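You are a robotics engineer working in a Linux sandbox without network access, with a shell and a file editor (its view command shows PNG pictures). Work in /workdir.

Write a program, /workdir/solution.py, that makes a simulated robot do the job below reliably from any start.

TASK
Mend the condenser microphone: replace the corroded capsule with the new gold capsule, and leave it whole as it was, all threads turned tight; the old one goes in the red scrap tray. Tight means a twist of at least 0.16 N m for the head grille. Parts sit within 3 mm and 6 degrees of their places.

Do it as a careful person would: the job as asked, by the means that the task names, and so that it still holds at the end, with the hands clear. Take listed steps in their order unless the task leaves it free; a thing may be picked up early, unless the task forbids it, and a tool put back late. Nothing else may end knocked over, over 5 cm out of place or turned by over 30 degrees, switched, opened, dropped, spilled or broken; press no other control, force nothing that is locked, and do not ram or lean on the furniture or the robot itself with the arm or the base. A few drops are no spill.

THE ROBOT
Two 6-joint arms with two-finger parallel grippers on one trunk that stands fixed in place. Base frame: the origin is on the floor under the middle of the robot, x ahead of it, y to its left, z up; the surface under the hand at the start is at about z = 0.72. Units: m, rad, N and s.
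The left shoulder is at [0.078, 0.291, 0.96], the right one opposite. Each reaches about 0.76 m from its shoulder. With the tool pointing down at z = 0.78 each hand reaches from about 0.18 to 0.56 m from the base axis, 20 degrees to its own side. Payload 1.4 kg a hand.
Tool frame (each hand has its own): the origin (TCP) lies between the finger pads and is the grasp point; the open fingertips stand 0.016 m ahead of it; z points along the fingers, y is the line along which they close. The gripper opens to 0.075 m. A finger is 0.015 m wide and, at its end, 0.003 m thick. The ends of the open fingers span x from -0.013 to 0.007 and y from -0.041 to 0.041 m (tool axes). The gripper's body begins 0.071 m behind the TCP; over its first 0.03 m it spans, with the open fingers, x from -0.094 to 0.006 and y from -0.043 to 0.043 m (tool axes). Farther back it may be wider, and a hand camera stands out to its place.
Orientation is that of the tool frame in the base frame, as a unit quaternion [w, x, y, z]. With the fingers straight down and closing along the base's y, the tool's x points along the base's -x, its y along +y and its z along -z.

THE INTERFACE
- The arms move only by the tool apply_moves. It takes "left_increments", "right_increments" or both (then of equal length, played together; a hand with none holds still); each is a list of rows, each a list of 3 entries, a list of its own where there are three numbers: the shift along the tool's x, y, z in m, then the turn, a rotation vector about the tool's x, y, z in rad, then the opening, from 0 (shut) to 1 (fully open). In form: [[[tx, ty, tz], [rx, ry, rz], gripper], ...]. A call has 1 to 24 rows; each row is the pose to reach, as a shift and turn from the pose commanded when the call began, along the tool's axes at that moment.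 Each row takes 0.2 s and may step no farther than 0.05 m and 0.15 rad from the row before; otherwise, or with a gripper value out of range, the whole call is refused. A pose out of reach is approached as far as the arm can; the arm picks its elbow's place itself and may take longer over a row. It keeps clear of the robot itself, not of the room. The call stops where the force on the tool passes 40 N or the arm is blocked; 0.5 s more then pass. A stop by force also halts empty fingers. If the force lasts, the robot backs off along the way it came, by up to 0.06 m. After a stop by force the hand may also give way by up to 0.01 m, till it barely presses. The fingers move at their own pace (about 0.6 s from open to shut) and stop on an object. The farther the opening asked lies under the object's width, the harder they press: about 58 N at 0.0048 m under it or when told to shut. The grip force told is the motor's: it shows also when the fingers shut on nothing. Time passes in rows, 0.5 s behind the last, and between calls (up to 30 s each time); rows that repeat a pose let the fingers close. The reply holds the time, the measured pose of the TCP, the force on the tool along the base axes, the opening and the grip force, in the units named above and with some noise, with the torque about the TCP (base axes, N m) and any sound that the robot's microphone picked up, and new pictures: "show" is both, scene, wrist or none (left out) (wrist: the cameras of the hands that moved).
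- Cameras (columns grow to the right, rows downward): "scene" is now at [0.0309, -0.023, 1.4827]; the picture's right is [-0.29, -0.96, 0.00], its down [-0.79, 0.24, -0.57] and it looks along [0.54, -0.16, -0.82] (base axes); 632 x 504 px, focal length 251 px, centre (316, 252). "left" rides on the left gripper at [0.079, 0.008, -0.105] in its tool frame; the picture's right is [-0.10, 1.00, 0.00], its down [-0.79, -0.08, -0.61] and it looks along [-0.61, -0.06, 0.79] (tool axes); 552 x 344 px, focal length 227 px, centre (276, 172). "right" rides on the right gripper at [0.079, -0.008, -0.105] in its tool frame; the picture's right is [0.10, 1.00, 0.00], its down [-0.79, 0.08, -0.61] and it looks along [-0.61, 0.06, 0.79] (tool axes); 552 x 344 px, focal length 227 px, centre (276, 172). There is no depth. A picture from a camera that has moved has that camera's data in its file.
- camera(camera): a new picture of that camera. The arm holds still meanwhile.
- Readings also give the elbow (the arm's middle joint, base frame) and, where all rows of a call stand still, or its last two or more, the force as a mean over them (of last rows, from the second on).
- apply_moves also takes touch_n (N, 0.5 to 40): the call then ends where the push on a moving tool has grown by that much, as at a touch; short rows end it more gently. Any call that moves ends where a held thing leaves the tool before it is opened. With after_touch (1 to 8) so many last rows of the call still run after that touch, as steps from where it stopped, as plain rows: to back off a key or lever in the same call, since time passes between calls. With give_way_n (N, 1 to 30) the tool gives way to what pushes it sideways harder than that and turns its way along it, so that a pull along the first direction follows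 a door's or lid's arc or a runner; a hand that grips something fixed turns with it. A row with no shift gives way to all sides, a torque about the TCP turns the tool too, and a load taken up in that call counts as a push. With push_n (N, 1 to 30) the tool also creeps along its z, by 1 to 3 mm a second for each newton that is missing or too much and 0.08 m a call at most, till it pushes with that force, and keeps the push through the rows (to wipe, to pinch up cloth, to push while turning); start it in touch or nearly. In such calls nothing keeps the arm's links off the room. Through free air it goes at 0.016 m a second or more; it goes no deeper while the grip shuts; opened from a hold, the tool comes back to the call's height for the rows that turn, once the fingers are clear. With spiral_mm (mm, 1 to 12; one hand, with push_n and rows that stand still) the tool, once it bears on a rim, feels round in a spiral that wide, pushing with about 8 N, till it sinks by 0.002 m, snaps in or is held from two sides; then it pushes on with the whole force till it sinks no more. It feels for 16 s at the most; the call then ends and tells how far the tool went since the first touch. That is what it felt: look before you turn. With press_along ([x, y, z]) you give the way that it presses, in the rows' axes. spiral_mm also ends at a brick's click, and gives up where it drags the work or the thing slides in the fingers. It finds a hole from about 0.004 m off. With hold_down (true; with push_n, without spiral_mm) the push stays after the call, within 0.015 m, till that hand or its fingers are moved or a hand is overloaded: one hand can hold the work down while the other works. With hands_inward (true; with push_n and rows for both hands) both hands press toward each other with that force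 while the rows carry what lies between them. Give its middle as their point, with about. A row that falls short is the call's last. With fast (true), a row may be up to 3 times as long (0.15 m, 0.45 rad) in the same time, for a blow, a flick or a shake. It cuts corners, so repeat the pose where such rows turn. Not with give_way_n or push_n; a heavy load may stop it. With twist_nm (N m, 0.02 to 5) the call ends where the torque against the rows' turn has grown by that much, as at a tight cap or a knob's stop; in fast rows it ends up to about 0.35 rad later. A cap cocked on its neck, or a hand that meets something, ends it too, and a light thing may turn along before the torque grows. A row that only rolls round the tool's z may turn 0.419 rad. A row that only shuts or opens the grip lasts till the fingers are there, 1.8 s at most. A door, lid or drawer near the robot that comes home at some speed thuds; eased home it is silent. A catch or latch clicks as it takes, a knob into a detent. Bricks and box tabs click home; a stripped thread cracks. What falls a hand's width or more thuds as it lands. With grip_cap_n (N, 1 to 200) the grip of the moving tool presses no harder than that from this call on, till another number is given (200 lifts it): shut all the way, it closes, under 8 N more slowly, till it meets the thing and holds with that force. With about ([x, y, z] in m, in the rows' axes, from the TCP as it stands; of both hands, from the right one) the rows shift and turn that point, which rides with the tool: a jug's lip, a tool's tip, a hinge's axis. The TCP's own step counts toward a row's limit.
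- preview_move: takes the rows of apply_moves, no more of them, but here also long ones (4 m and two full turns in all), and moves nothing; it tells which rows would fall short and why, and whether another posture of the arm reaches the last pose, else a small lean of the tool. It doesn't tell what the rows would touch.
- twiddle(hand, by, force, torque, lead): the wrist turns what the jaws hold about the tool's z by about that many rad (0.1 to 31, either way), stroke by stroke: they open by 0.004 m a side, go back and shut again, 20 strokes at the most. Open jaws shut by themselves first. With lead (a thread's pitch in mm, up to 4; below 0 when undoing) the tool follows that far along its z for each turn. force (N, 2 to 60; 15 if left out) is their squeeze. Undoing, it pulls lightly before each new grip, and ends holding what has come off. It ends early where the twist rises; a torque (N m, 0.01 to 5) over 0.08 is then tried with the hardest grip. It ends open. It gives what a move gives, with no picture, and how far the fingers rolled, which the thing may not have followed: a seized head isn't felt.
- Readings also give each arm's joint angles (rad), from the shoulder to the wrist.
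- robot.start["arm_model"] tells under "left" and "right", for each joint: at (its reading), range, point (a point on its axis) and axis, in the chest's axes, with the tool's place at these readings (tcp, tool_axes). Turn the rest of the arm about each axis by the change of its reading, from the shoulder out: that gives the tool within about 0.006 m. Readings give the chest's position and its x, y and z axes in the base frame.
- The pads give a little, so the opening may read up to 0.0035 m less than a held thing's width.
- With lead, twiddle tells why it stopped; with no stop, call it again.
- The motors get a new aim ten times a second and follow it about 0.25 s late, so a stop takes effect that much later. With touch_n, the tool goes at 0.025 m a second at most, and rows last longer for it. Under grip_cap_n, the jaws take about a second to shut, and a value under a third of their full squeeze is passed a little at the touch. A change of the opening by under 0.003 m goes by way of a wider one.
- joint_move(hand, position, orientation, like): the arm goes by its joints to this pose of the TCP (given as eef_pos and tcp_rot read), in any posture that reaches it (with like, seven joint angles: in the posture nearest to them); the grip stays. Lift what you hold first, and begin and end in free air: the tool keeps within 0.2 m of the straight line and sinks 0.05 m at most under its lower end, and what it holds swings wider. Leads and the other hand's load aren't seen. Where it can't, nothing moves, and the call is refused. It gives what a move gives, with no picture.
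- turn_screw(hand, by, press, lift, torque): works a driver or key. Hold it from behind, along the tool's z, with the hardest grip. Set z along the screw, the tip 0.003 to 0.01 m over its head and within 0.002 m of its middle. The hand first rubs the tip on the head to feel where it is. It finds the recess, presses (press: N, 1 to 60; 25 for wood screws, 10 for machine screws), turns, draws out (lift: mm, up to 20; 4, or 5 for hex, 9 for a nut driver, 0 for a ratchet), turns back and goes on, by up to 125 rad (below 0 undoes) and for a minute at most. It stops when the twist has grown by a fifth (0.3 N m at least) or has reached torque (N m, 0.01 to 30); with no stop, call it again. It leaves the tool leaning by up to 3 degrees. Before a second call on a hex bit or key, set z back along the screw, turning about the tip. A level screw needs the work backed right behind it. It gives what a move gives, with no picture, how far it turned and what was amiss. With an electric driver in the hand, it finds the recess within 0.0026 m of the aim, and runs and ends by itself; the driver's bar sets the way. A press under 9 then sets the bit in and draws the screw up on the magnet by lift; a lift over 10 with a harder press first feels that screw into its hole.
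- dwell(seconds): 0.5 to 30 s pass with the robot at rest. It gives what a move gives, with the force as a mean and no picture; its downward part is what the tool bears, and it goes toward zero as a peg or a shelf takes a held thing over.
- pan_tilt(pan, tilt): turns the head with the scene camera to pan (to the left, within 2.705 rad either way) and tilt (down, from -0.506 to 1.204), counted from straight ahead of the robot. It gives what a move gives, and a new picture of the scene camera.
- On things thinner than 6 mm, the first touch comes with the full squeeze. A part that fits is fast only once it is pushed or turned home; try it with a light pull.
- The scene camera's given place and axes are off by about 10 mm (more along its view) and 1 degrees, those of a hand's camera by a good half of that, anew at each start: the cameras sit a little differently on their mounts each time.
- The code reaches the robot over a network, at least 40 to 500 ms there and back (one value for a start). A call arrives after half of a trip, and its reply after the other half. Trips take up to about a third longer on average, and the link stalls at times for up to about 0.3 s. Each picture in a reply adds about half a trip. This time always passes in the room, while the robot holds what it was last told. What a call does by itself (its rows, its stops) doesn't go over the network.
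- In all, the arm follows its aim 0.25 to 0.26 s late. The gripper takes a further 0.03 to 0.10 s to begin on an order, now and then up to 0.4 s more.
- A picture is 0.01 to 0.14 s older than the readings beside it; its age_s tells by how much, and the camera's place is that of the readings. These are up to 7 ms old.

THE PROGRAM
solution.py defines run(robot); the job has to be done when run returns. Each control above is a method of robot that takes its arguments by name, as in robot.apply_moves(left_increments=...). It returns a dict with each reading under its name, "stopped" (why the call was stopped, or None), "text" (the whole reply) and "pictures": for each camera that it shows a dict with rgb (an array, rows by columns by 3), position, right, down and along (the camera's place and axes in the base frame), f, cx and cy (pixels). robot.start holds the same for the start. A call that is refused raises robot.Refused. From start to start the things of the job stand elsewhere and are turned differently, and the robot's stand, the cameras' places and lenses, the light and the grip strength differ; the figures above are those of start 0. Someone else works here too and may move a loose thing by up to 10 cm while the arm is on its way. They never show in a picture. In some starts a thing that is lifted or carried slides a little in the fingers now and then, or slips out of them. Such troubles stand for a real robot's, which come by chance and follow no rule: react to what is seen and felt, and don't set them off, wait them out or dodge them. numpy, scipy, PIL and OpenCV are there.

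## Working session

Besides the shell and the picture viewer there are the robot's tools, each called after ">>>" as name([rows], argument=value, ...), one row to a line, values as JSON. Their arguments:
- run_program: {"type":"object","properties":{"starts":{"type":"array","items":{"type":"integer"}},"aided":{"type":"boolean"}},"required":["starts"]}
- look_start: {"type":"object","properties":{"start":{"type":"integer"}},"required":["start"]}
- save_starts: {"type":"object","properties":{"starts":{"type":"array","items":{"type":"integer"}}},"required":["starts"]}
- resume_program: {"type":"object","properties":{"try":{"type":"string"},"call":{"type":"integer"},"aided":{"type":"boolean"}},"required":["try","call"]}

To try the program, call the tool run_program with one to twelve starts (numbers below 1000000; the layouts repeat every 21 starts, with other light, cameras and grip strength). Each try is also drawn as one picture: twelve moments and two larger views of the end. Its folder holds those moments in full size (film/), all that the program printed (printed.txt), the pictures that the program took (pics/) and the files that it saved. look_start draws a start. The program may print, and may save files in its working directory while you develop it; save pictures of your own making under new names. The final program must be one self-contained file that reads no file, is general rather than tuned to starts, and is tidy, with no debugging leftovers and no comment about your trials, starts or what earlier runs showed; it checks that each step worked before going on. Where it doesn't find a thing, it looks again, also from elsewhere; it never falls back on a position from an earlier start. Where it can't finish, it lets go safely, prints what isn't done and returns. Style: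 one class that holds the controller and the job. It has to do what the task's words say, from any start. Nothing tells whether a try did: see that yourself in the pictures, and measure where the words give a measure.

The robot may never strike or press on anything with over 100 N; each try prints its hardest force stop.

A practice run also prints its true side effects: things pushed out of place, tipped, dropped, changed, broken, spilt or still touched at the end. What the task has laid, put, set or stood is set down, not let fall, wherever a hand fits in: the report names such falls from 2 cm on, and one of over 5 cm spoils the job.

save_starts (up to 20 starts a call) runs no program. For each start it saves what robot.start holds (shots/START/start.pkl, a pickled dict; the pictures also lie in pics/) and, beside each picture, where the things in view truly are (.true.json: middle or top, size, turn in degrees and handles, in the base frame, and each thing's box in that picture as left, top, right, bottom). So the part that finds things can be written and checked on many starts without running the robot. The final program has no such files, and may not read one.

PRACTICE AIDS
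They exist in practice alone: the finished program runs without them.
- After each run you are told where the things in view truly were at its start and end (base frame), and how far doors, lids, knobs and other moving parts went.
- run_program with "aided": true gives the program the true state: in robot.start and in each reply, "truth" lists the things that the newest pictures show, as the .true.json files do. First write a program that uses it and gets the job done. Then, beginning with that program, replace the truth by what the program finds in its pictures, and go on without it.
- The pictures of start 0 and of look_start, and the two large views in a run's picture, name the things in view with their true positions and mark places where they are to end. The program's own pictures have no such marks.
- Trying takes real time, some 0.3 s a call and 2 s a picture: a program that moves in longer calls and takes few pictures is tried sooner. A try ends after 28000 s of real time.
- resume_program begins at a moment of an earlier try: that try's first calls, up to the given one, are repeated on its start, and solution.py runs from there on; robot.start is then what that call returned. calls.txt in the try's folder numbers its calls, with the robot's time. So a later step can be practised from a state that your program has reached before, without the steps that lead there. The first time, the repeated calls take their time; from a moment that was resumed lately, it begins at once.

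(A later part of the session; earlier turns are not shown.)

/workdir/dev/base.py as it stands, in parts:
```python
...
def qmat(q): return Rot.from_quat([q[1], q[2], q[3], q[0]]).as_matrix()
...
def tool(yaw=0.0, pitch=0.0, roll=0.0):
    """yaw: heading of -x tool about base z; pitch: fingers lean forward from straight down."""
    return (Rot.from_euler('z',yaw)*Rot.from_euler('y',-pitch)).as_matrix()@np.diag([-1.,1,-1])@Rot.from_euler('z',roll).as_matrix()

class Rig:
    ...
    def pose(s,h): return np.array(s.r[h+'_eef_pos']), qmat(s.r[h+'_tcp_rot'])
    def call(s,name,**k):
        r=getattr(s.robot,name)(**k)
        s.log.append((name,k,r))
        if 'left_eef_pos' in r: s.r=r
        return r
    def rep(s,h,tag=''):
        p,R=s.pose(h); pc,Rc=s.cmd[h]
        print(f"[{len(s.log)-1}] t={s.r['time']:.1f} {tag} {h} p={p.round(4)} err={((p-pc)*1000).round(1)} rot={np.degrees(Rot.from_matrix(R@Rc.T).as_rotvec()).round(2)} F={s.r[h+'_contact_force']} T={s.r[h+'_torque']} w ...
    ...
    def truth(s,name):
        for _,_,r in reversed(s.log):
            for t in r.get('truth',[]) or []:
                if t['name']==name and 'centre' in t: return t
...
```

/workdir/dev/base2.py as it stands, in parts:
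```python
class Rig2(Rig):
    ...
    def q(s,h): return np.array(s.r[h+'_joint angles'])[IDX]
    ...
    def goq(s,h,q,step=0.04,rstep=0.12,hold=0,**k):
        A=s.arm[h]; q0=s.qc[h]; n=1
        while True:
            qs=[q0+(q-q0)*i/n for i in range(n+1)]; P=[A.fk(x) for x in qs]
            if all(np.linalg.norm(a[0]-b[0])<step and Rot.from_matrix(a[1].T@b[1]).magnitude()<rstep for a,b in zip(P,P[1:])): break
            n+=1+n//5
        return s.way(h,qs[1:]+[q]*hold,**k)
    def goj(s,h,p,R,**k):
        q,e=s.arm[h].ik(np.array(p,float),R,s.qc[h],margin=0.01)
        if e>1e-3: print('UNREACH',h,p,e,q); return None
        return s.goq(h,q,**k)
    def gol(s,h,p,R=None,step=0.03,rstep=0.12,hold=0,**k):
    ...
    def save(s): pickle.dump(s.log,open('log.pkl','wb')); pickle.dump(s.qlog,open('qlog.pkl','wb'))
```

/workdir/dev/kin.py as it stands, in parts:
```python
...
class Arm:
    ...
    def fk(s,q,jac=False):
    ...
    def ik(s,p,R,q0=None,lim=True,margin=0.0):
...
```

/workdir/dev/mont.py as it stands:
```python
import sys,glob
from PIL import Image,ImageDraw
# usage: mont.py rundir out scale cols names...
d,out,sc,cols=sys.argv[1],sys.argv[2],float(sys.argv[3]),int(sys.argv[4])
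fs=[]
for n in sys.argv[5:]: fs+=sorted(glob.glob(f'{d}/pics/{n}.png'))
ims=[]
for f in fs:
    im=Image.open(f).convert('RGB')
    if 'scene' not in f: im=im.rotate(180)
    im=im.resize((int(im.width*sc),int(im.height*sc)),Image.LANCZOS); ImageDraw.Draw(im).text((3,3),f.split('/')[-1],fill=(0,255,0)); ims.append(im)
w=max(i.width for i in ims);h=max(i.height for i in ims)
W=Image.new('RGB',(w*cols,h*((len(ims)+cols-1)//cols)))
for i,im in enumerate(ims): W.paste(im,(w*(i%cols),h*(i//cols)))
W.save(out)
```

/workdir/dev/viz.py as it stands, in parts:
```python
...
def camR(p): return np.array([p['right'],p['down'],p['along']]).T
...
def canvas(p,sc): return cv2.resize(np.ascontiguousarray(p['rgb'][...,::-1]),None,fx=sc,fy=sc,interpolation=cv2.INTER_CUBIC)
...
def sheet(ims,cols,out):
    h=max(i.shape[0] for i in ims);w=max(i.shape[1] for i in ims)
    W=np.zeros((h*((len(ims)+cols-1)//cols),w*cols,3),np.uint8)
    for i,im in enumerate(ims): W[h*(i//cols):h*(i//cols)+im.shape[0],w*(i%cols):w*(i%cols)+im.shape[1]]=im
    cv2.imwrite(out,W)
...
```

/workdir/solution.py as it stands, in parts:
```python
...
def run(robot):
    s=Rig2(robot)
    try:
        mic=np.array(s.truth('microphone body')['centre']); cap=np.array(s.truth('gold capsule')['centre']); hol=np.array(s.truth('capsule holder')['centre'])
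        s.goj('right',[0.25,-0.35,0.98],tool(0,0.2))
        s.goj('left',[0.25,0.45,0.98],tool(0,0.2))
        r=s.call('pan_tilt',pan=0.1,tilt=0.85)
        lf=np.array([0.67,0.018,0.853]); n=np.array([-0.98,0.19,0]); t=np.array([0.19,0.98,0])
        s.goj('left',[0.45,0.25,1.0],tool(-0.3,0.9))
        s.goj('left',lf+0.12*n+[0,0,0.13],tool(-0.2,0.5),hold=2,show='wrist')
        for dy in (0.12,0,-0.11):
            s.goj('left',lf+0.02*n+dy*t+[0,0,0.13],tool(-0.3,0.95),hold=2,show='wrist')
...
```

View /workdir/tmp/a.png

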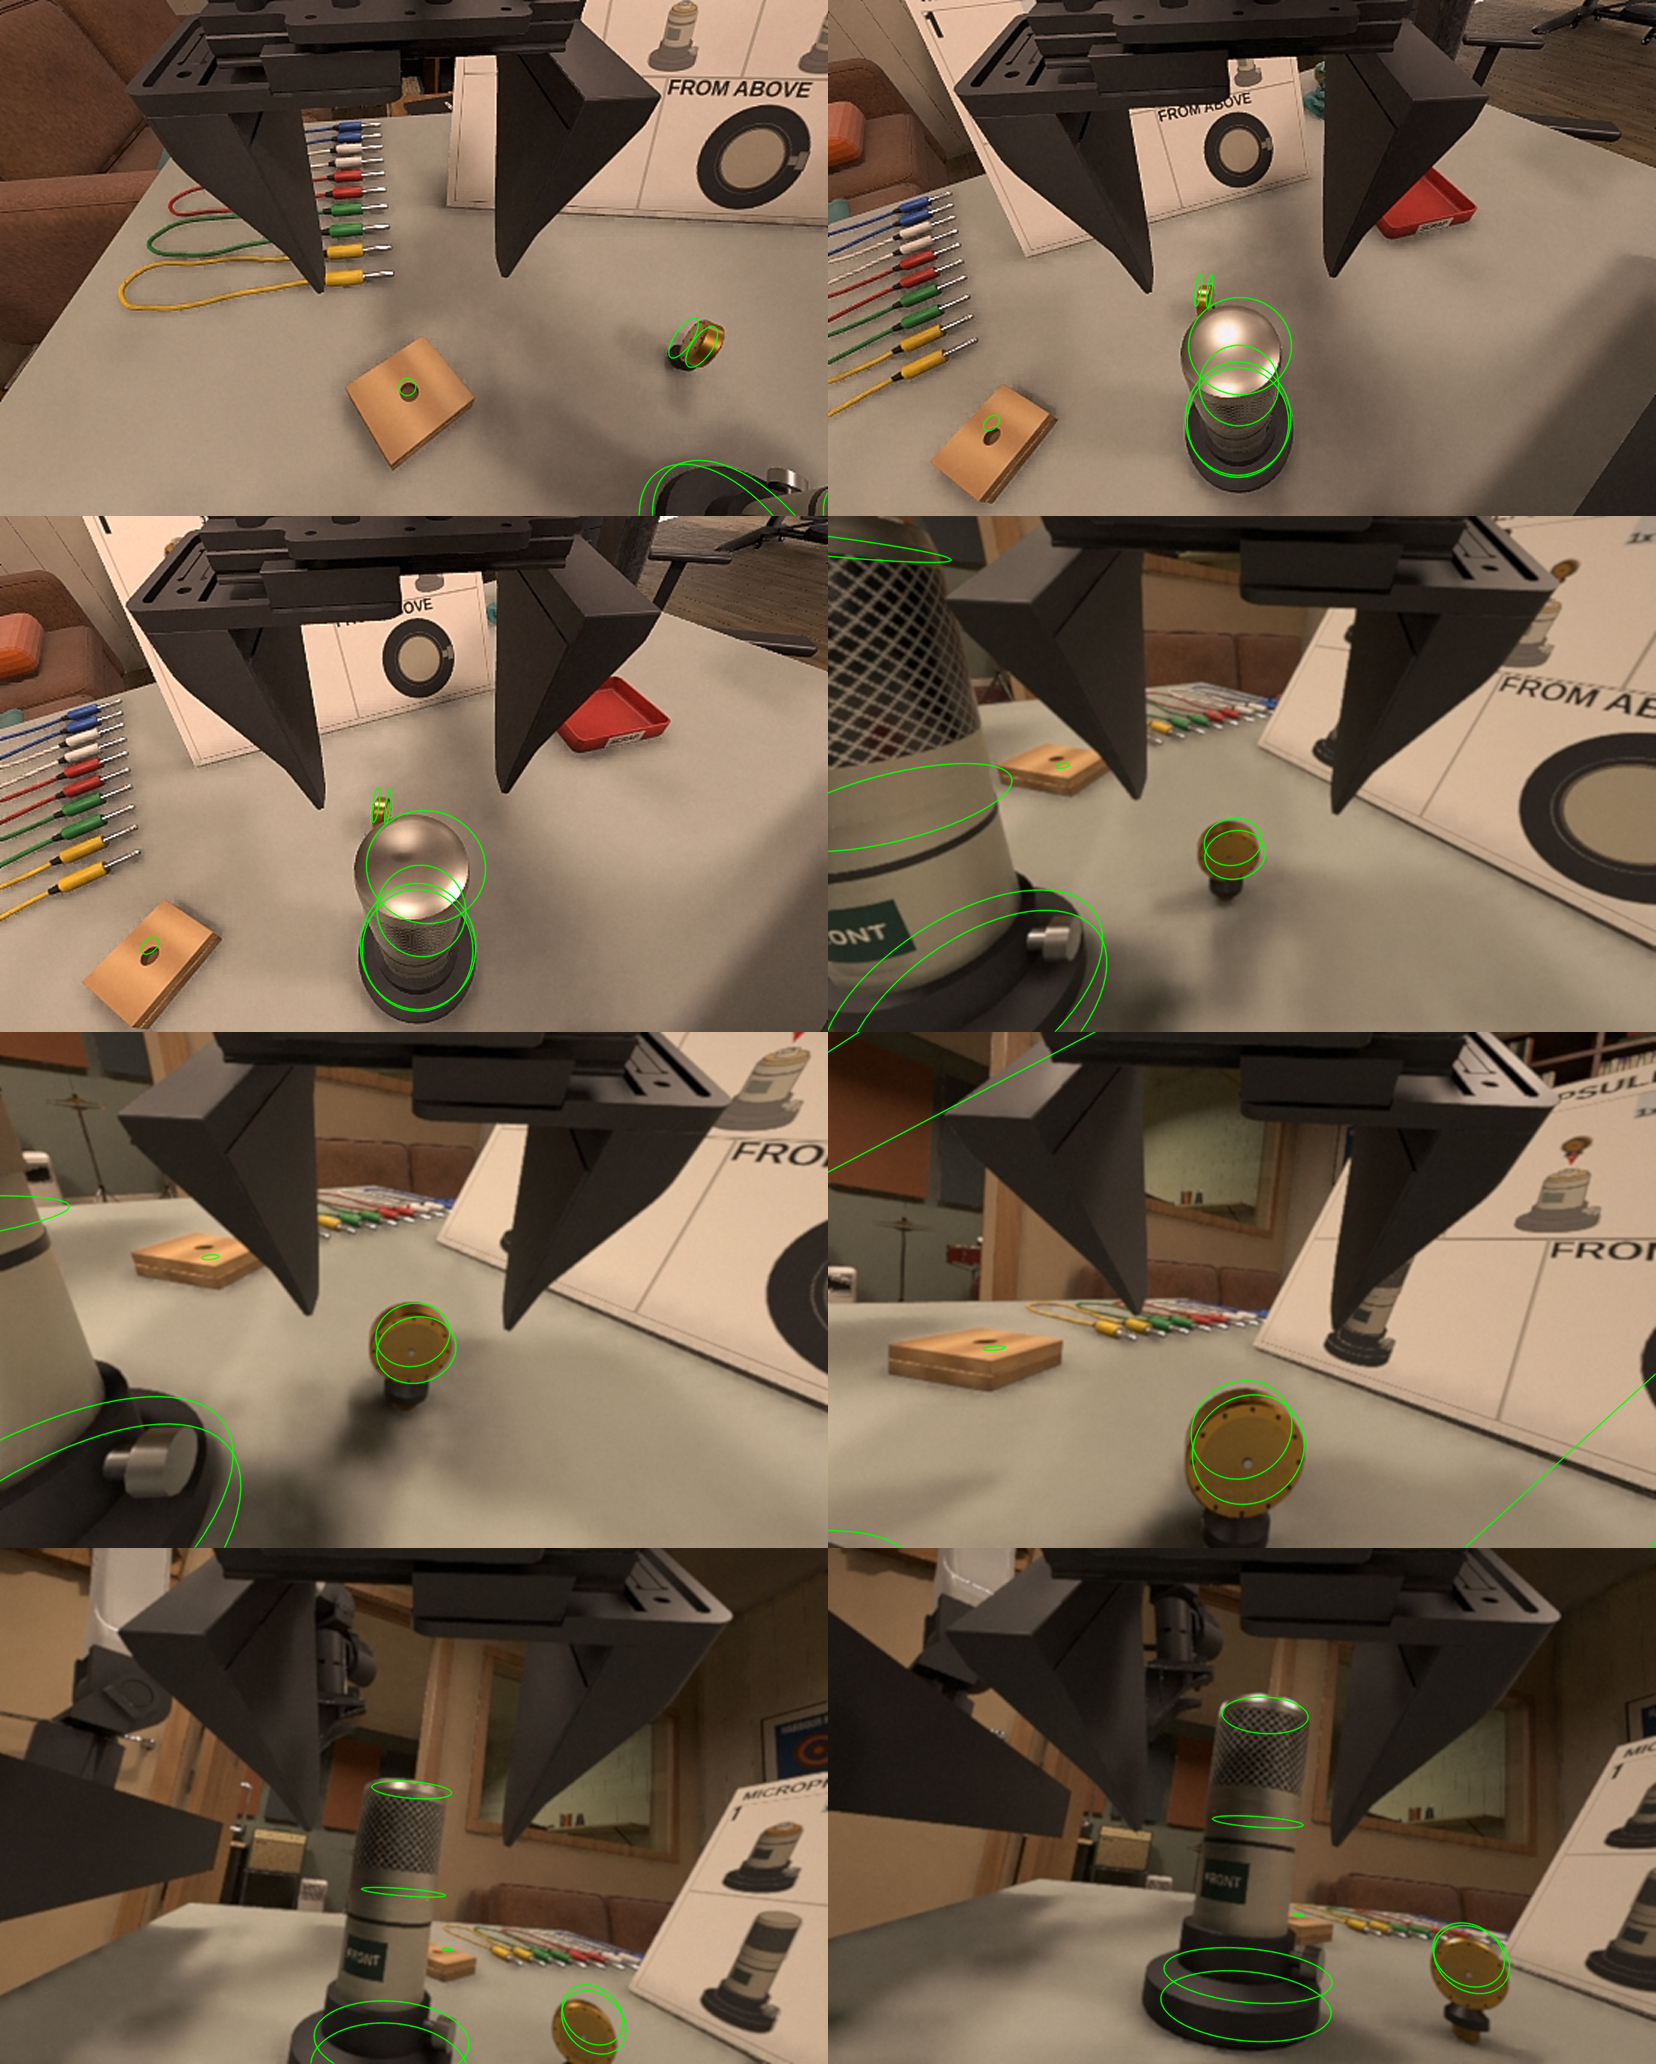

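```bash
cd /workdir; cat >> dev/base2.py <<'EOF'
    def settle(s,h,p,R,n=4,tol=0.001,**k):
        A=s.arm[h]; qt,e=A.ik(np.array(p,float),R,s.q(h),margin=0.005)
        for i in range(n):
            pm,Rm=s.pose(h)
            if np.linalg.norm(pm-p)<tol and Rot.from_matrix(Rm.T@R).magnitude()<0.01: break
            qc=np.clip(s.qc[h]+(qt-s.q(h)),A.rng[:,0]+0.005,A.rng[:,1]-0.005)
            s.goq(h,qc,hold=1,**k)
        print('   settled',((s.pose(h)[0]-p)*1000).round(1),np.degrees(Rot.from_matrix(s.pose(h)[1]@R.T).as_rotvec()).round(2))
    def shift(s,h,d,R=None,**k): return s.gol(h,s.cmd[h][0]+np.array(d),R,**k)
    def tr(s,*names):
        r=s.call('camera',camera='scene')
        for t in r.get('truth',[]):
            if 'centre' in t and any(n in t['name'] for n in (names or ('body','grille','d capsule'))): print('      T',t['name'],t['centre'],t['yaw'],t['tilt'],t['size'] if 'corr' in t['name'] else '')
    def extra(s,r):
        print('\n'.join('      >'+l for l in r['text'].split('\n') if not l.startswith(('left_','right_','chest','head pan','time')) and 'joints allow' not in l))
    def resync(s,h): s.qc[h]=s.q(h); s.cmd[h]=s.arm[h].fk(s.qc[h])
EOF
cat > dev/e3.py <<'EOF'
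def run(robot):
    s=Rig2(robot)
    try:
        mic=np.array(s.truth('microphone body')['centre']); mic[2]=0; mic+=[0.001,0.004,0]
        s.goj('right',[0.25,-0.35,0.98],tool(0,0.2))
        R=tool(-0.5,0)
        s.goj('left',mic+[0,0,0.93],R); s.settle('left',mic+[0,0,0.93],R)
        s.gol('left',mic+[0,0,0.868],R); s.settle('left',mic+[0,0,0.868],R)
        s.call('camera',camera='left')
        s.shift('left',[0,0,0],g=0.0,hold=5,grip_cap_n=40,show='wrist'); s.tr()
        for i in range(6):
            s.shift('left',[0,0,0.01],hold=2); s.tr()
        for i in range(6):
            s.shift('left',[0,0,-0.01],hold=2)
        s.tr()
        for i in range(4):
            r=s.call('twiddle',hand='left',by=-3.0,force=30,lead=-1.0); s.extra(r); s.resync('left'); s.rep('left'); s.tr()
        s.call('camera',camera='left')
    finally:
        s.save()
EOF
cat dev/kin.py dev/base.py dev/base2.py dev/e3.py > solution.py
```

```text
(no output)
```

>>> run_program(starts=[0], aided=true)

```text
start 0: the program ran to its end; ended at 185 s after 42 calls; force stops 0; side effects: mc grille is still touched; picture: runs/006_start0/film.png
truly, at the start (base frame, m): microphone body middle [0.328, 0.123, 0.777], turned -42.0 degrees; gold capsule middle [0.444, 0.087, 0.744], turned -42.0 degrees; head grille middle [0.328, 0.123, 0.852], turned -42.0 degrees; red scrap tray top [0.437, -0.241, 0.724], turned -109.0 degrees; capsule holder middle [0.439, 0.299, 0.729], turned -61.0 degrees; red scrap tray middle [0.437, -0.241, 0.732], turned -109.0 degrees; yellow jack plug middle [0.558, 0.34, 0.727], turned -180.0 degrees; yellow jack plug middle [0.592, 0.34, 0.727], turned 180.0 degrees
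truly, at the end (base frame, m): microphone body middle [0.313, 0.128, 0.777], turned -31.0 degrees; gold capsule middle [0.444, 0.087, 0.744], turned -42.0 degrees; head grille middle [0.313, 0.128, 0.852], turned 93.0 degrees; red scrap tray top [0.437, -0.241, 0.724], turned -109.0 degrees; capsule holder middle [0.439, 0.299, 0.729], turned -61.0 degrees; red scrap tray middle [0.437, -0.241, 0.732], turned -109.0 degrees; yellow jack plug middle [0.558, 0.34, 0.727], turned -180.0 degrees; yellow jack plug middle [0.592, 0.34, 0.727], turned 180.0 degrees; green jack plug middle [0.625, 0.34, 0.727], turned -180.0 degrees; microphone leaflet middle [0.704, 0.009, 0.853], turned -102.0 degrees; green jack plug middle [0.659, 0.34, 0.727], turned 180.0 degrees; yellow session lead middle [0.575, 0.475, 0.723]; red jack plug middle [0.692, 0.34, 0.727], turned -180.0 degrees
=[-0.1, -0.4, -13.2] T=[-0.02, 0.11, -0.01] w=0.0527 g=32.6 stop=None
[30] t=37.2 dq=[ -1  17  18 -37  -3  -5] left p=[0.3233 0.13   0.8688] err=[  1.2  -1.  -10.4] rot=[-0.11  0.05 -0.2 ] F=[0.1, -1.0, -6.7] T=[-0.26, -0.03, 0.0] w=0.0527 g=32.8 stop=None
[31] t=38.6 dq=[-3  6 -5 -7 -3 -5] left p=[0.3242 0.1299 0.8683] err=[ 2.1 -1.1 -0.9] rot=[-0.3  -0.26 -0.2 ] F=[2.1, 0.3, -1.4] T=[-0.38, 0.01, 0.03] w=0.0527 g=33.0 stop=None
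[32] t=40.1 dq=[ -1  -8 -25  29  -3  -5] left p=[0.3236 0.1298 0.8677] err=[ 1.5 -1.2  8.5] rot=[-0.36 -0.01 -0.2 ] F=[3.1, -0.6, 7.1] T=[-0.55, 0.02, 0.0] w=0.0527 g=31.9 stop=None
      T microphone body [0.321, 0.128, 0.778] -42.0 1 
      T head grille [0.32, 0.127, 0.852] -42.0 1 
      >fingers rolled: -1.972
      >strokes: 5
      >stopped: the arm has no room for the strokes
[34] t=91.6  left p=[0.3122 0.1394 0.8606] err=[-0.4  0.1 -0.2] rot=[ 0.06  0.07 -0.  ] F=[4.1, -2.3, 0.0] T=[0.11, 0.26, -0.06] w=0.0527 g=27.2 stop=the arm has no room for the strokes
      T microphone body [0.313, 0.128, 0.777] -31.0 0 
      T gold capsule [0.444, 0.087, 0.744] -42.0 0 
      T head grille [0.313, 0.128, 0.852] 69.0 0 
      >fingers rolled: -0.349
      >strokes: 3
      >stopped: the arm has no room for the strokes
[36] t=122.3  left p=[0.3147 0.1346 0.8581] err=[ 0.  -0.2  0.3] rot=[-0.08  0.02 -0.02] F=[2.5, -2.0, 0.3] T=[-0.16, -0.11, -0.12] w=0.0535 g=26.7 stop=the arm has no room for the strokes
      T microphone body [0.313, 0.128, 0.777] -31.0 0 
      T gold capsule [0.444, 0.087, 0.744] -42.0 0 
      T head grille [0.313, 0.128, 0.852] 85.0 0 
      >fingers rolled: -0.052
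      >strokes: 3
      >stopped: the arm has no room for the strokes
[38] t=153.6  left p=[0.3121 0.1382 0.8531] err=[ 0.3 -0.1  0.2] rot=[-0.11 -0.01  0.04] F=[5.3, -2.1, -0.3] T=[0.02, 0.32, -0.05] w=0.0532 g=25.5 stop=the arm has no room for the strokes
      T microphone body [0.313, 0.128, 0.777] -31.0 0 
      T gold capsule [0.444, 0.087, 0.744] -42.0 0 
      T head grille [0.313, 0.128, 0.852] 92.0 0 
      >fingers rolled: -0.052
      >strokes: 3
      >stopped: the arm has no room for the strokes
[40] t=183.3  left p=[0.311  0.1469 0.8416] err=[-0.2 -0.4  0.4] rot=[-0.05 -0.01 -0.02] F=[2.4, -2.3, -0.1] T=[0.13, 0.12, -0.03] w=0.0496 g=27.8 stop=the arm has no room for the strokes
      T microphone body [0.313, 0.128, 0.777] -31.0 0 
      T gold capsule [0.444, 0.087, 0.744] -42.0 0 
      T head grille [0.313, 0.128, 0.852] 93.0 0
```

```bash
cd /workdir; cut -c1-200 runs/006_start0/printed.txt | head -52; python3 dev/mont.py runs/006_start0 tmp/a.png 1.4 2 '*_left'
```

```text
[1] t=2.5 dq=[ 11  20 -17  34  29  39] right p=[ 0.2453 -0.3501  0.9812] err=[-4.7 -0.1  1.2] rot=[-0.62  2.51 -1.9 ] F=[2.7, 0.1, 2.2] T=[-0.03, 0.11, -0.05] w=0.075 g=0.0 stop=None
[2] t=4.4 dq=[-6 -8  8 34 12 30] left p=[0.3219 0.1346 0.9325] err=[-7.1  7.6  2.5] rot=[1.59 1.13 2.05] F=[-4.0, 2.7, -1.4] T=[0.09, 0.03, 0.05] w=0.075 g=0.0 stop=None
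[3] t=5.7 dq=[ -4 -12   5  27  19  16] left p=[0.3311 0.1267 0.9315] err=[-4.9  7.3  3.6] rot=[1.62 0.43 1.18] F=[-3.8, 3.6, -0.8] T=[0.09, 0.06, 0.01] w=0.075 g=0.2 stop=None
[4] t=7.0 dq=[ -2 -11   0  23  15  -1] left p=[0.3307 0.1253 0.9309] err=[-2.5  5.6  4.6] rot=[ 1.07 -0.09  0.14] F=[-3.9, 1.7, -0.7] T=[0.09, 0.02, -0.01] w=0.075 g=0.0 stop=None
[5] t=8.2 dq=[ -1 -12  -4  17  12 -12] left p=[0.3307 0.1252 0.9308] err=[-1.   3.9  4.9] rot=[ 0.66 -0.34 -0.57] F=[-2.4, 1.6, 0.3] T=[0.06, 0.01, -0.04] w=0.075 g=0.1 stop=None
[6] t=9.5 dq=[ -3 -13  -8  10   8 -19] left p=[0.3309 0.1257 0.9307] err=[1.2 2.6 5.7] rot=[ 0.12 -0.78 -0.9 ] F=[0.3, 0.0, 2.0] T=[0.09, 0.07, -0.02] w=0.075 g=0.0 stop=None
   settled [ 1.9 -1.3  0.7] [-0.47 -0.47 -0.31]
[7] t=10.7 dq=[ -1 -22 -16  50  -2  -7] left p=[0.325  0.1302 0.8797] err=[-4.   3.2 11.7] rot=[ 0.42  0.72 -0.31] F=[0.8, -0.5, 2.1] T=[0.07, 0.09, -0.03] w=0.075 g=0.1 stop=None
[8] t=11.9 dq=[ -2 -22 -18  32  -4 -12] left p=[0.3335 0.1244 0.8685] err=[ 0.8  0.2 12.2] rot=[-0.45 -0.45 -0.66] F=[-0.6, -0.1, 1.9] T=[0.07, 0.06, -0.02] w=0.075 g=0.1 stop=None
[9] t=13.2 dq=[ -3 -23 -17  13  -4 -17] left p=[0.3326 0.1253 0.8677] err=[ 4.3 -1.4 11.2] rot=[-1.01 -1.18 -0.76] F=[-0.7, 0.4, 1.1] T=[0.01, 0.04, -0.01] w=0.075 g=0.0 stop=None
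[10] t=14.4 dq=[ -1 -22 -14  -5  -3 -10] left p=[0.3313 0.1244 0.8667] err=[ 7.  -4.2  9.3] rot=[-1.43 -1.93 -0.49] F=[-0.5, 0.3, 0.9] T=[-0.01, -0.02, -0.04] w=0.075 g=0.0 stop=None
[11] t=15.6 dq=[ -1 -20 -11 -20  -3  -3] left p=[0.3308 0.1253 0.8668] err=[ 8.7 -5.7  7.6] rot=[-1.67 -2.4  -0.21] F=[-1.0, -0.6, 0.0] T=[-0.08, -0.06, 0.03] w=0.075 g=0.0 stop=None
   settled [ 1.8 -1.7 -1.2] [-0.25 -0.53  0.27]
[13] t=19.1 dq=[ -1 -20  -8 -20   6  -5] left p=[0.3306 0.1268 0.8658] err=[ 8.5 -4.2  6.6] rot=[-1.23 -2.51 -0.33] F=[1.2, 0.3, 3.6] T=[-0.27, 0.11, -0.02] w=0.053 g=34.2 stop=None
      T microphone body [0.328, 0.123, 0.777] -42.0 0 
      T head grille [0.328, 0.123, 0.852] -42.0 0 
[15] t=21.2 dq=[ -1  -6  13 -52   6  -7] left p=[0.33   0.1275 0.8664] err=[ 7.9 -3.5 -2.8] rot=[-1.09 -2.43 -0.33] F=[-0.3, 0.3, -1.9] T=[-0.26, 0.03, -0.04] w=0.053 g=34.9 stop=None
      T microphone body [0.328, 0.123, 0.777] -42.0 0 
      T head grille [0.328, 0.123, 0.852] -42.0 0 
[17] t=23.1 dq=[ -1   7  36 -86   4  -7] left p=[0.3299 0.1276 0.8668] err=[  7.8  -3.4 -12.4] rot=[-1.14 -2.18 -0.21] F=[-0.8, 1.5, -6.9] T=[-0.26, 0.02, 0.0] w=0.053 g=34.7 stop=None
      T microphone body [0.328, 0.123, 0.777] -42.0 0 
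      T head grille [0.328, 0.123, 0.852] -42.0 0 
[19] t=25.1 dq=[  -1   19   54 -109   -3   -7] left p=[0.3279 0.1277 0.868 ] err=[  5.8  -3.3 -21.2] rot=[-1.25 -1.68 -0.2 ] F=[-3.8, 2.1, -14.1] T=[-0.17, -0.04, 0.0] w=0.0528 g=33.4 stop=None
      T microphone body [0.327, 0.123, 0.777] -42.0 1 
      T head grille [0.326, 0.123, 0.852] -42.0 1 
[21] t=27.1 dq=[ -3  30  73 -93  -3  -7] left p=[0.3194 0.1334 0.8722] err=[ -2.7   2.4 -27. ] rot=[ 0.14  0.57 -0.2 ] F=[-3.9, 3.1, -16.4] T=[-0.05, 0.0, -0.02] w=0.0527 g=33.1 stop=None
      T microphone body [0.316, 0.132, 0.781] -42.0 2 
      T head grille [0.317, 0.129, 0.856] -42.0 2 
[23] t=29.0 dq=[  -1   39   75 -102   -3   -7] left p=[0.321  0.1313 0.8788] err=[ -1.1   0.3 -30.4] rot=[ 0.14  0.58 -0.31] F=[-3.6, 2.8, -16.5] T=[-0.06, -0.03, -0.01] w=0.0527 g=32.2 stop=None
      T microphone body [0.318, 0.13, 0.787] -42.0 2 
      T head grille [0.319, 0.128, 0.862] -42.0 2 
[25] t=30.9 dq=[  -1   47   73 -105   -3   -7] left p=[0.322  0.1309 0.8863] err=[ -0.1  -0.1 -32.9] rot=[ 0.33  0.88 -0.31] F=[-2.4, 3.3, -18.1] T=[-0.08, -0.04, -0.02] w=0.0527 g=33.3 stop=None
      T microphone body [0.318, 0.13, 0.794] -42.0 2 
      T gold capsule [0.444, 0.087, 0.744] -42.0 0 
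      T head grille [0.32, 0.127, 0.869] -42.0 2 
[27] t=32.8 dq=[ -3  39  44 -67  -3  -7] left p=[0.3224 0.1311 0.8862] err=[  0.3   0.1 -23. ] rot=[ 0.34  0.88 -0.2 ] F=[-0.9, 1.5, -15.4] T=[-0.01, 0.06, -0.03] w=0.0527 g=32.5 stop=None
[28] t=34.3 dq=[ -1  30  19 -53  -3  -5] left p=[0.3256 0.1285 0.884 ] err=[  3.5  -2.5 -15.2] rot=[-0.25 -0.04 -0.31] F=[1.0, -0.2, -14.2] T=[0.0, 0.09, 0.0] w=0.0527 g=32.5 stop=None
[29] t=35.7 dq=[ -1  24  23 -52  -3  -5] left p=[0.3243 0.1293 0.8752] err=[  2.2  -1.7 -14. ] rot=[-0.28 -0.15 -0.2 ] F=[-0.1, -0.4, -13.2] T=[-0.02, 0.11, -0.01] w=0.0527 g=32.6 stop=None
[30] t=37.2 dq=[ -1  17  18 -37  -3  -5] left p=[0.3233 0.13   0.8688] err=[  1.2  -1.  -10.4] rot=[-0.11  0.05 -0.2 ] F=[0.1, -1.0, -6.7] T=[-0.26, -0.03, 0.0] w=0.0527 g=32.8 stop=None
[31] t=38.6 dq=[-3  6 -5 -7 -3 -5] left p=[0.3242 0.1299 0.8683] err=[ 2.1 -1.1 -0.9] rot=[-0.3  -0.26 -0.2 ] F=[2.1, 0.3, -1.4] T=[-0.38, 0.01, 0.03] w=0.0527 g=33.0 stop=None
[32] t=40.1 dq=[ -1  -8 -25  29  -3  -5] left p=[0.3236 0.1298 0.8677] err=[ 1.5 -1.2  8.5] rot=[-0.36 -0.01 -0.2 ] F=[3.1, -0.6, 7.1] T=[-0.55, 0.02, 0.0] w=0.0527 g=31.9 stop=None
      T microphone body [0.321, 0.128, 0.778] -42.0 1 
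      T head grille [0.32, 0.127, 0.852] -42.0 1 
      >fingers rolled: -1.972
      >strokes: 5
      >stopped: the arm has no room for the strokes
[34] t=91.6  left p=[0.3122 0.1394 0.8606] err=[-0.4  0.1 -0.2] rot=[ 0.06  0.07 -0.  ] F=[4.1, -2.3, 0.0] T=[0.11, 0.26, -0.06] w=0.0527 g=27.2 stop=the arm has no room for the strokes
      T microphone body [0.313, 0.128, 0.777] -31.0 0 
      T gold capsule [0.444, 0.087, 0.744] -42.0 0 
      T head grille [0.313, 0.128, 0.852] 69.0 0 
      >fingers rolled: -0.349
      >strokes: 3
```

View /workdir/tmp/a.png

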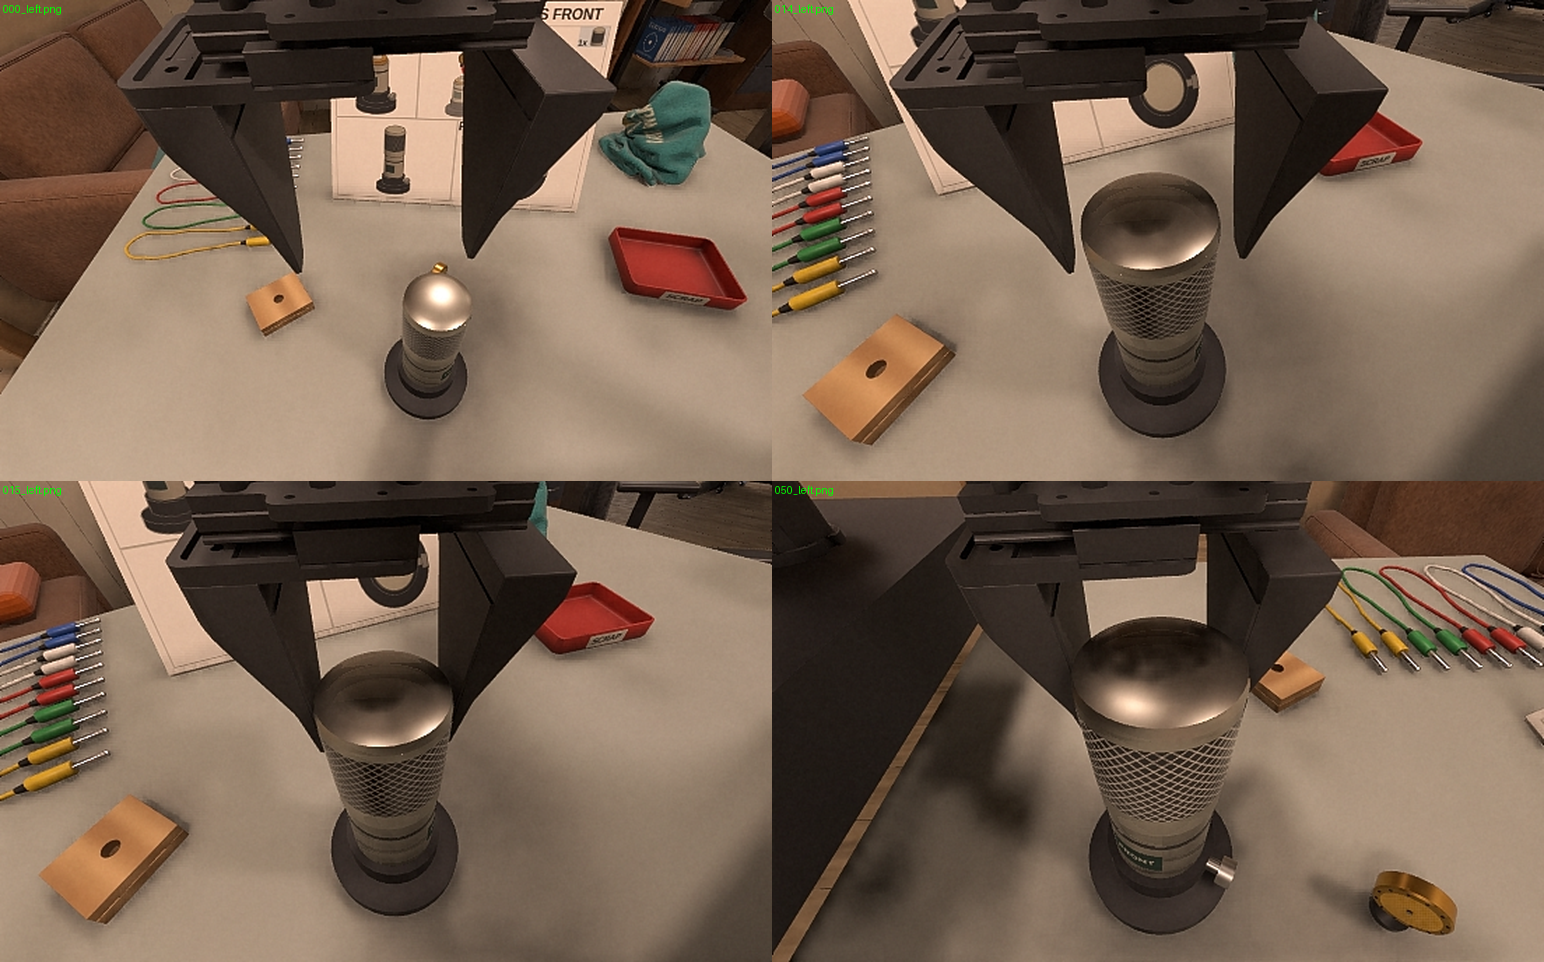

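```bash
cd /workdir; cat > tmp/r2.py <<'EOF'
import sys; sys.path.insert(0,'dev')
from kin import *; from base import tool,qmat
np.set_printoptions(precision=4,suppress=True,linewidth=200)
for s in (0,1,7):
  st=pickle.load(open(f'shots/{s}/start.pkl','rb'))
  for h in ('left','right'):
    A=Arm(st,h)
    p,R,J,P=A.fk(np.array([0,0,np.pi/2,np.pi/2,np.pi/2,0]),True)
    if s==0: print(h,P,J[3:].T,p,R,sep='\n')
A=Arm(st,'left')
for z in (0.755,0.865,0.94):
  print('z',z)
  for th in (-0.6,-0.3,0,0.25,0.5,0.75,1.0,1.3):
    o=f'  th={th:5.2f}: '
    for yaw in (0,0.4,0.8,1.2,1.57,2.0):
        ok=[];q=None
        for r in np.arange(0.15,0.8,0.01):
            q2,e=A.ik(np.array([0.06+r,0.3,z]),tool(yaw,th),q,margin=0.06)
            if e<1e-4 and q2[2]>0.3: ok.append(r); q=q2
        o+=f' | {yaw}: '+(f'{min(ok):.2f}-{max(ok):.2f}' if ok else '   --    ')
    print(o)
EOF
python3 tmp/r2.py
```

```text
left
[[0.0601 0.3    0.919 ]
 [0.0801 0.3    0.9599]
 [0.0801 0.3    1.2239]
 [0.3251 0.3    1.2838]
 [0.3646 0.3    1.2099]
 [0.3251 0.3    1.1745]]
[[ 0.      0.     -1.    ]
 [-0.0001  1.      0.    ]
 [-0.0001  1.     -0.    ]
 [-0.0001  1.     -0.    ]
 [ 1.      0.     -0.0002]
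 [ 0.0001  0.      1.    ]]
[0.2811 0.3    1.0435]
[[-1.      0.0001 -0.0001]
 [ 0.0001  1.     -0.    ]
 [ 0.0001 -0.     -1.    ]]
right
[[ 0.0601 -0.3     0.919 ]
 [ 0.0801 -0.3     0.9599]
 [ 0.0801 -0.2999  1.2239]
 [ 0.3252 -0.3     1.2839]
 [ 0.3646 -0.3     1.2099]
 [ 0.3251 -0.3     1.1747]]
[[ 0.      0.      1.    ]
 [-0.      1.      0.    ]
 [-0.      1.      0.    ]
 [-0.      1.     -0.    ]
 [-1.      0.0001 -0.0001]
 [ 0.0002  0.     -1.    ]]
[ 0.2811 -0.3     1.0436]
[[-1.     -0.      0.0001]
 [-0.      1.      0.    ]
 [-0.0001  0.     -1.    ]]
z 0.755
  th=-0.60:  | 0: 0.15-0.32 | 0.4: 0.15-0.33 | 0.8: 0.15-0.37 | 1.2: 0.15-0.43 | 1.57: 0.15-0.50 | 2.0: 0.15-0.58
  th=-0.30:  | 0: 0.15-0.41 | 0.4: 0.15-0.42 | 0.8: 0.15-0.44 | 1.2: 0.15-0.48 | 1.57: 0.15-0.52 | 2.0: 0.15-0.57
  th= 0.00:  | 0: 0.15-0.49 | 0.4: 0.15-0.49 | 0.8: 0.15-0.50 | 1.2: 0.15-0.51 | 1.57: 0.15-0.53 | 2.0: 0.15-0.55
  th= 0.25:  | 0: 0.15-0.55 | 0.4: 0.15-0.55 | 0.8: 0.15-0.54 | 1.2: 0.15-0.54 | 1.57: 0.15-0.53 | 2.0:    --    
  th= 0.50:  | 0: 0.20-0.61 | 0.4: 0.19-0.60 | 0.8: 0.17-0.58 | 1.2: 0.15-0.56 | 1.57: 0.15-0.53 | 2.0:    --    
  th= 0.75:  | 0: 0.26-0.66 | 0.4: 0.24-0.65 | 0.8: 0.19-0.62 | 1.2: 0.15-0.57 | 1.57: 0.25-0.51 | 2.0:    --    
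  th= 1.00:  | 0: 0.31-0.71 | 0.4: 0.28-0.70 | 0.8: 0.15-0.66 | 1.2: 0.20-0.58 | 1.57: 0.47-0.48 | 2.0:    --    
  th= 1.30:  | 0: 0.48-0.74 | 0.4: 0.44-0.73 | 0.8: 0.19-0.68 | 1.2: 0.32-0.59 | 1.57:    --     | 2.0:    --    
z 0.865
  th=-0.60:  | 0: 0.15-0.25 | 0.4: 0.15-0.27 | 0.8: 0.15-0.31 | 1.2: 0.15-0.39 | 1.57: 0.15-0.48 | 2.0: 0.15-0.57
  th=-0.30:  | 0: 0.15-0.36 | 0.4: 0.15-0.37 | 0.8: 0.15-0.40 | 1.2: 0.15-0.45 | 1.57: 0.15-0.50 | 2.0: 0.15-0.55
  th= 0.00:  | 0: 0.15-0.46 | 0.4: 0.15-0.46 | 0.8: 0.15-0.47 | 1.2: 0.15-0.49 | 1.57: 0.15-0.50 | 2.0: 0.15-0.52
  th= 0.25:  | 0: 0.15-0.53 | 0.4: 0.15-0.52 | 0.8: 0.15-0.52 | 1.2: 0.15-0.51 | 1.57: 0.15-0.50 | 2.0:    --    
  th= 0.50:  | 0: 0.15-0.59 | 0.4: 0.15-0.58 | 0.8: 0.15-0.56 | 1.2: 0.15-0.54 | 1.57: 0.15-0.50 | 2.0:    --    
  th= 0.75:  | 0: 0.15-0.65 | 0.4: 0.15-0.64 | 0.8: 0.15-0.61 | 1.2: 0.15-0.55 | 1.57: 0.25-0.48 | 2.0:    --    
  th= 1.00:  | 0: 0.27-0.70 | 0.4: 0.24-0.69 | 0.8: 0.15-0.65 | 1.2: 0.20-0.57 | 1.57:    --     | 2.0:    --    
  th= 1.30:  | 0: 0.34-0.75 | 0.4: 0.32-0.74 | 0.8: 0.19-0.69 | 1.2: 0.32-0.59 | 1.57:    --     | 2.0:    --    
z 0.94
  th=-0.60:  | 0:    --     | 0.4:    --     | 0.8: 0.15-0.17 | 1.2: 0.15-0.29 | 1.57: 0.15-0.43 | 2.0: 0.15-0.55
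  th=-0.30:  | 0: 0.15-0.27 | 0.4: 0.15-0.28 | 0.8: 0.15-0.32 | 1.2: 0.15-0.38 | 1.57: 0.15-0.45 | 2.0: 0.15-0.52
  th= 0.00:  | 0: 0.15-0.41 | 0.4: 0.15-0.41 | 0.8: 0.15-0.42 | 1.2: 0.15-0.44 | 1.57: 0.15-0.45 | 2.0: 0.15-0.47
  th= 0.25:  | 0: 0.15-0.50 | 0.4: 0.15-0.49 | 0.8: 0.15-0.49 | 1.2: 0.15-0.47 | 1.57: 0.15-0.45 | 2.0:    --    
  th= 0.50:  | 0: 0.15-0.56 | 0.4: 0.15-0.56 | 0.8: 0.15-0.54 | 1.2: 0.15-0.50 | 1.57: 0.15-0.44 | 2.0:    --    
  th= 0.75:  | 0: 0.15-0.63 | 0.4: 0.15-0.62 | 0.8: 0.15-0.58 | 1.2: 0.15-0.53 | 1.57: 0.25-0.40 | 2.0:    --    
  th= 1.00:  | 0: 0.16-0.69 | 0.4: 0.15-0.67 | 0.8: 0.15-0.63 | 1.2: 0.20-0.55 | 1.57:    --     | 2.0:    --    
  th= 1.30:  | 0: 0.29-0.74 | 0.4: 0.16-0.73 | 0.8: 0.19-0.68 | 1.2: 0.32-0.58 | 1.57:    --     | 2.0:    --    
```

```bash
cd /workdir; cat > tmp/f.py <<'EOF'
import sys; sys.path.insert(0,'dev')
from viz import *; from base import qmat
np.set_printoptions(precision=4,suppress=True,linewidth=200)
ims=[]
for h in ('left','right'):
    acc=[]
    for s in range(40):
        st=pickle.load(open(f'shots/{s}/start.pkl','rb')); p=st['pictures'][h]
        R=qmat(st[h+'_tcp_rot']); 
        if s<6: print(h,R.T@(p['position']-st[h+'_eef_pos']),(R.T@camR(p)).T.ravel(),p['rgb'].shape)
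        acc.append(p['rgb'].astype(float))
        if s<4: ims.append(canvas(p,1)[::-1,::-1])
    ims.append(np.mean(acc,0).astype(np.uint8)[::-1,::-1,::-1]); ims.append(np.clip(np.std(acc,0)*4,0,255).astype(np.uint8)[::-1,::-1,::-1])
sheet(ims,3,'tmp/a.png')
EOF
python3 tmp/f.py
```

```text
left [ 0.0788  0.0084 -0.1049] [-0.0976  0.9952 -0.     -0.788  -0.0772 -0.6108 -0.6078 -0.0596  0.7918] (344, 552, 3)
left [ 0.0797  0.0074 -0.1049] [-0.0979  0.9952 -0.0009 -0.787  -0.078  -0.6121 -0.6092 -0.0592  0.7907] (344, 552, 3)
left [ 0.0786  0.0072 -0.1053] [-0.0971  0.9952 -0.0002 -0.7871 -0.077  -0.6119 -0.609  -0.0593  0.7909] (344, 552, 3)
left [ 0.0798  0.0077 -0.1051] [-0.0999  0.9949  0.001  -0.7865 -0.0784 -0.6126 -0.6095 -0.0621  0.7903] (344, 552, 3)
left [ 0.0788  0.0071 -0.1051] [-0.0965  0.9953 -0.001  -0.7882 -0.077  -0.6105 -0.6077 -0.0582  0.792 ] (344, 552, 3)
left [ 0.0787  0.0081 -0.105 ] [-0.0983  0.9952  0.0001 -0.7869 -0.0775 -0.6123 -0.6093 -0.0603  0.7906] (344, 552, 3)
right [ 0.0798 -0.0079 -0.1051] [ 0.0974  0.9953 -0.0013 -0.7878  0.0763 -0.6112 -0.6083  0.0605  0.7914] (344, 552, 3)
right [ 0.079  -0.0076 -0.1048] [ 0.0951  0.9955 -0.0006 -0.7859  0.0748 -0.6137 -0.6109  0.0588  0.7896] (344, 552, 3)
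right [ 0.0792 -0.0073 -0.1048] [ 0.0988  0.9952 -0.0005 -0.7859  0.0776 -0.6136 -0.6105  0.061   0.7896] (344, 552, 3)
right [ 0.0788 -0.0079 -0.105 ] [ 0.0966  0.9953  0.0018 -0.7862  0.0774 -0.6132 -0.6104  0.0578  0.7899] (344, 552, 3)
right [ 0.0775 -0.0073 -0.1029] [ 0.0985  0.9952 -0.0013 -0.7869  0.077  -0.6122 -0.6091  0.0614  0.7907] (344, 552, 3)
right [ 0.0794 -0.0075 -0.1051] [ 0.0956  0.9955  0.0013 -0.7873  0.0763 -0.6118 -0.609   0.0575  0.791 ] (344, 552, 3)
```

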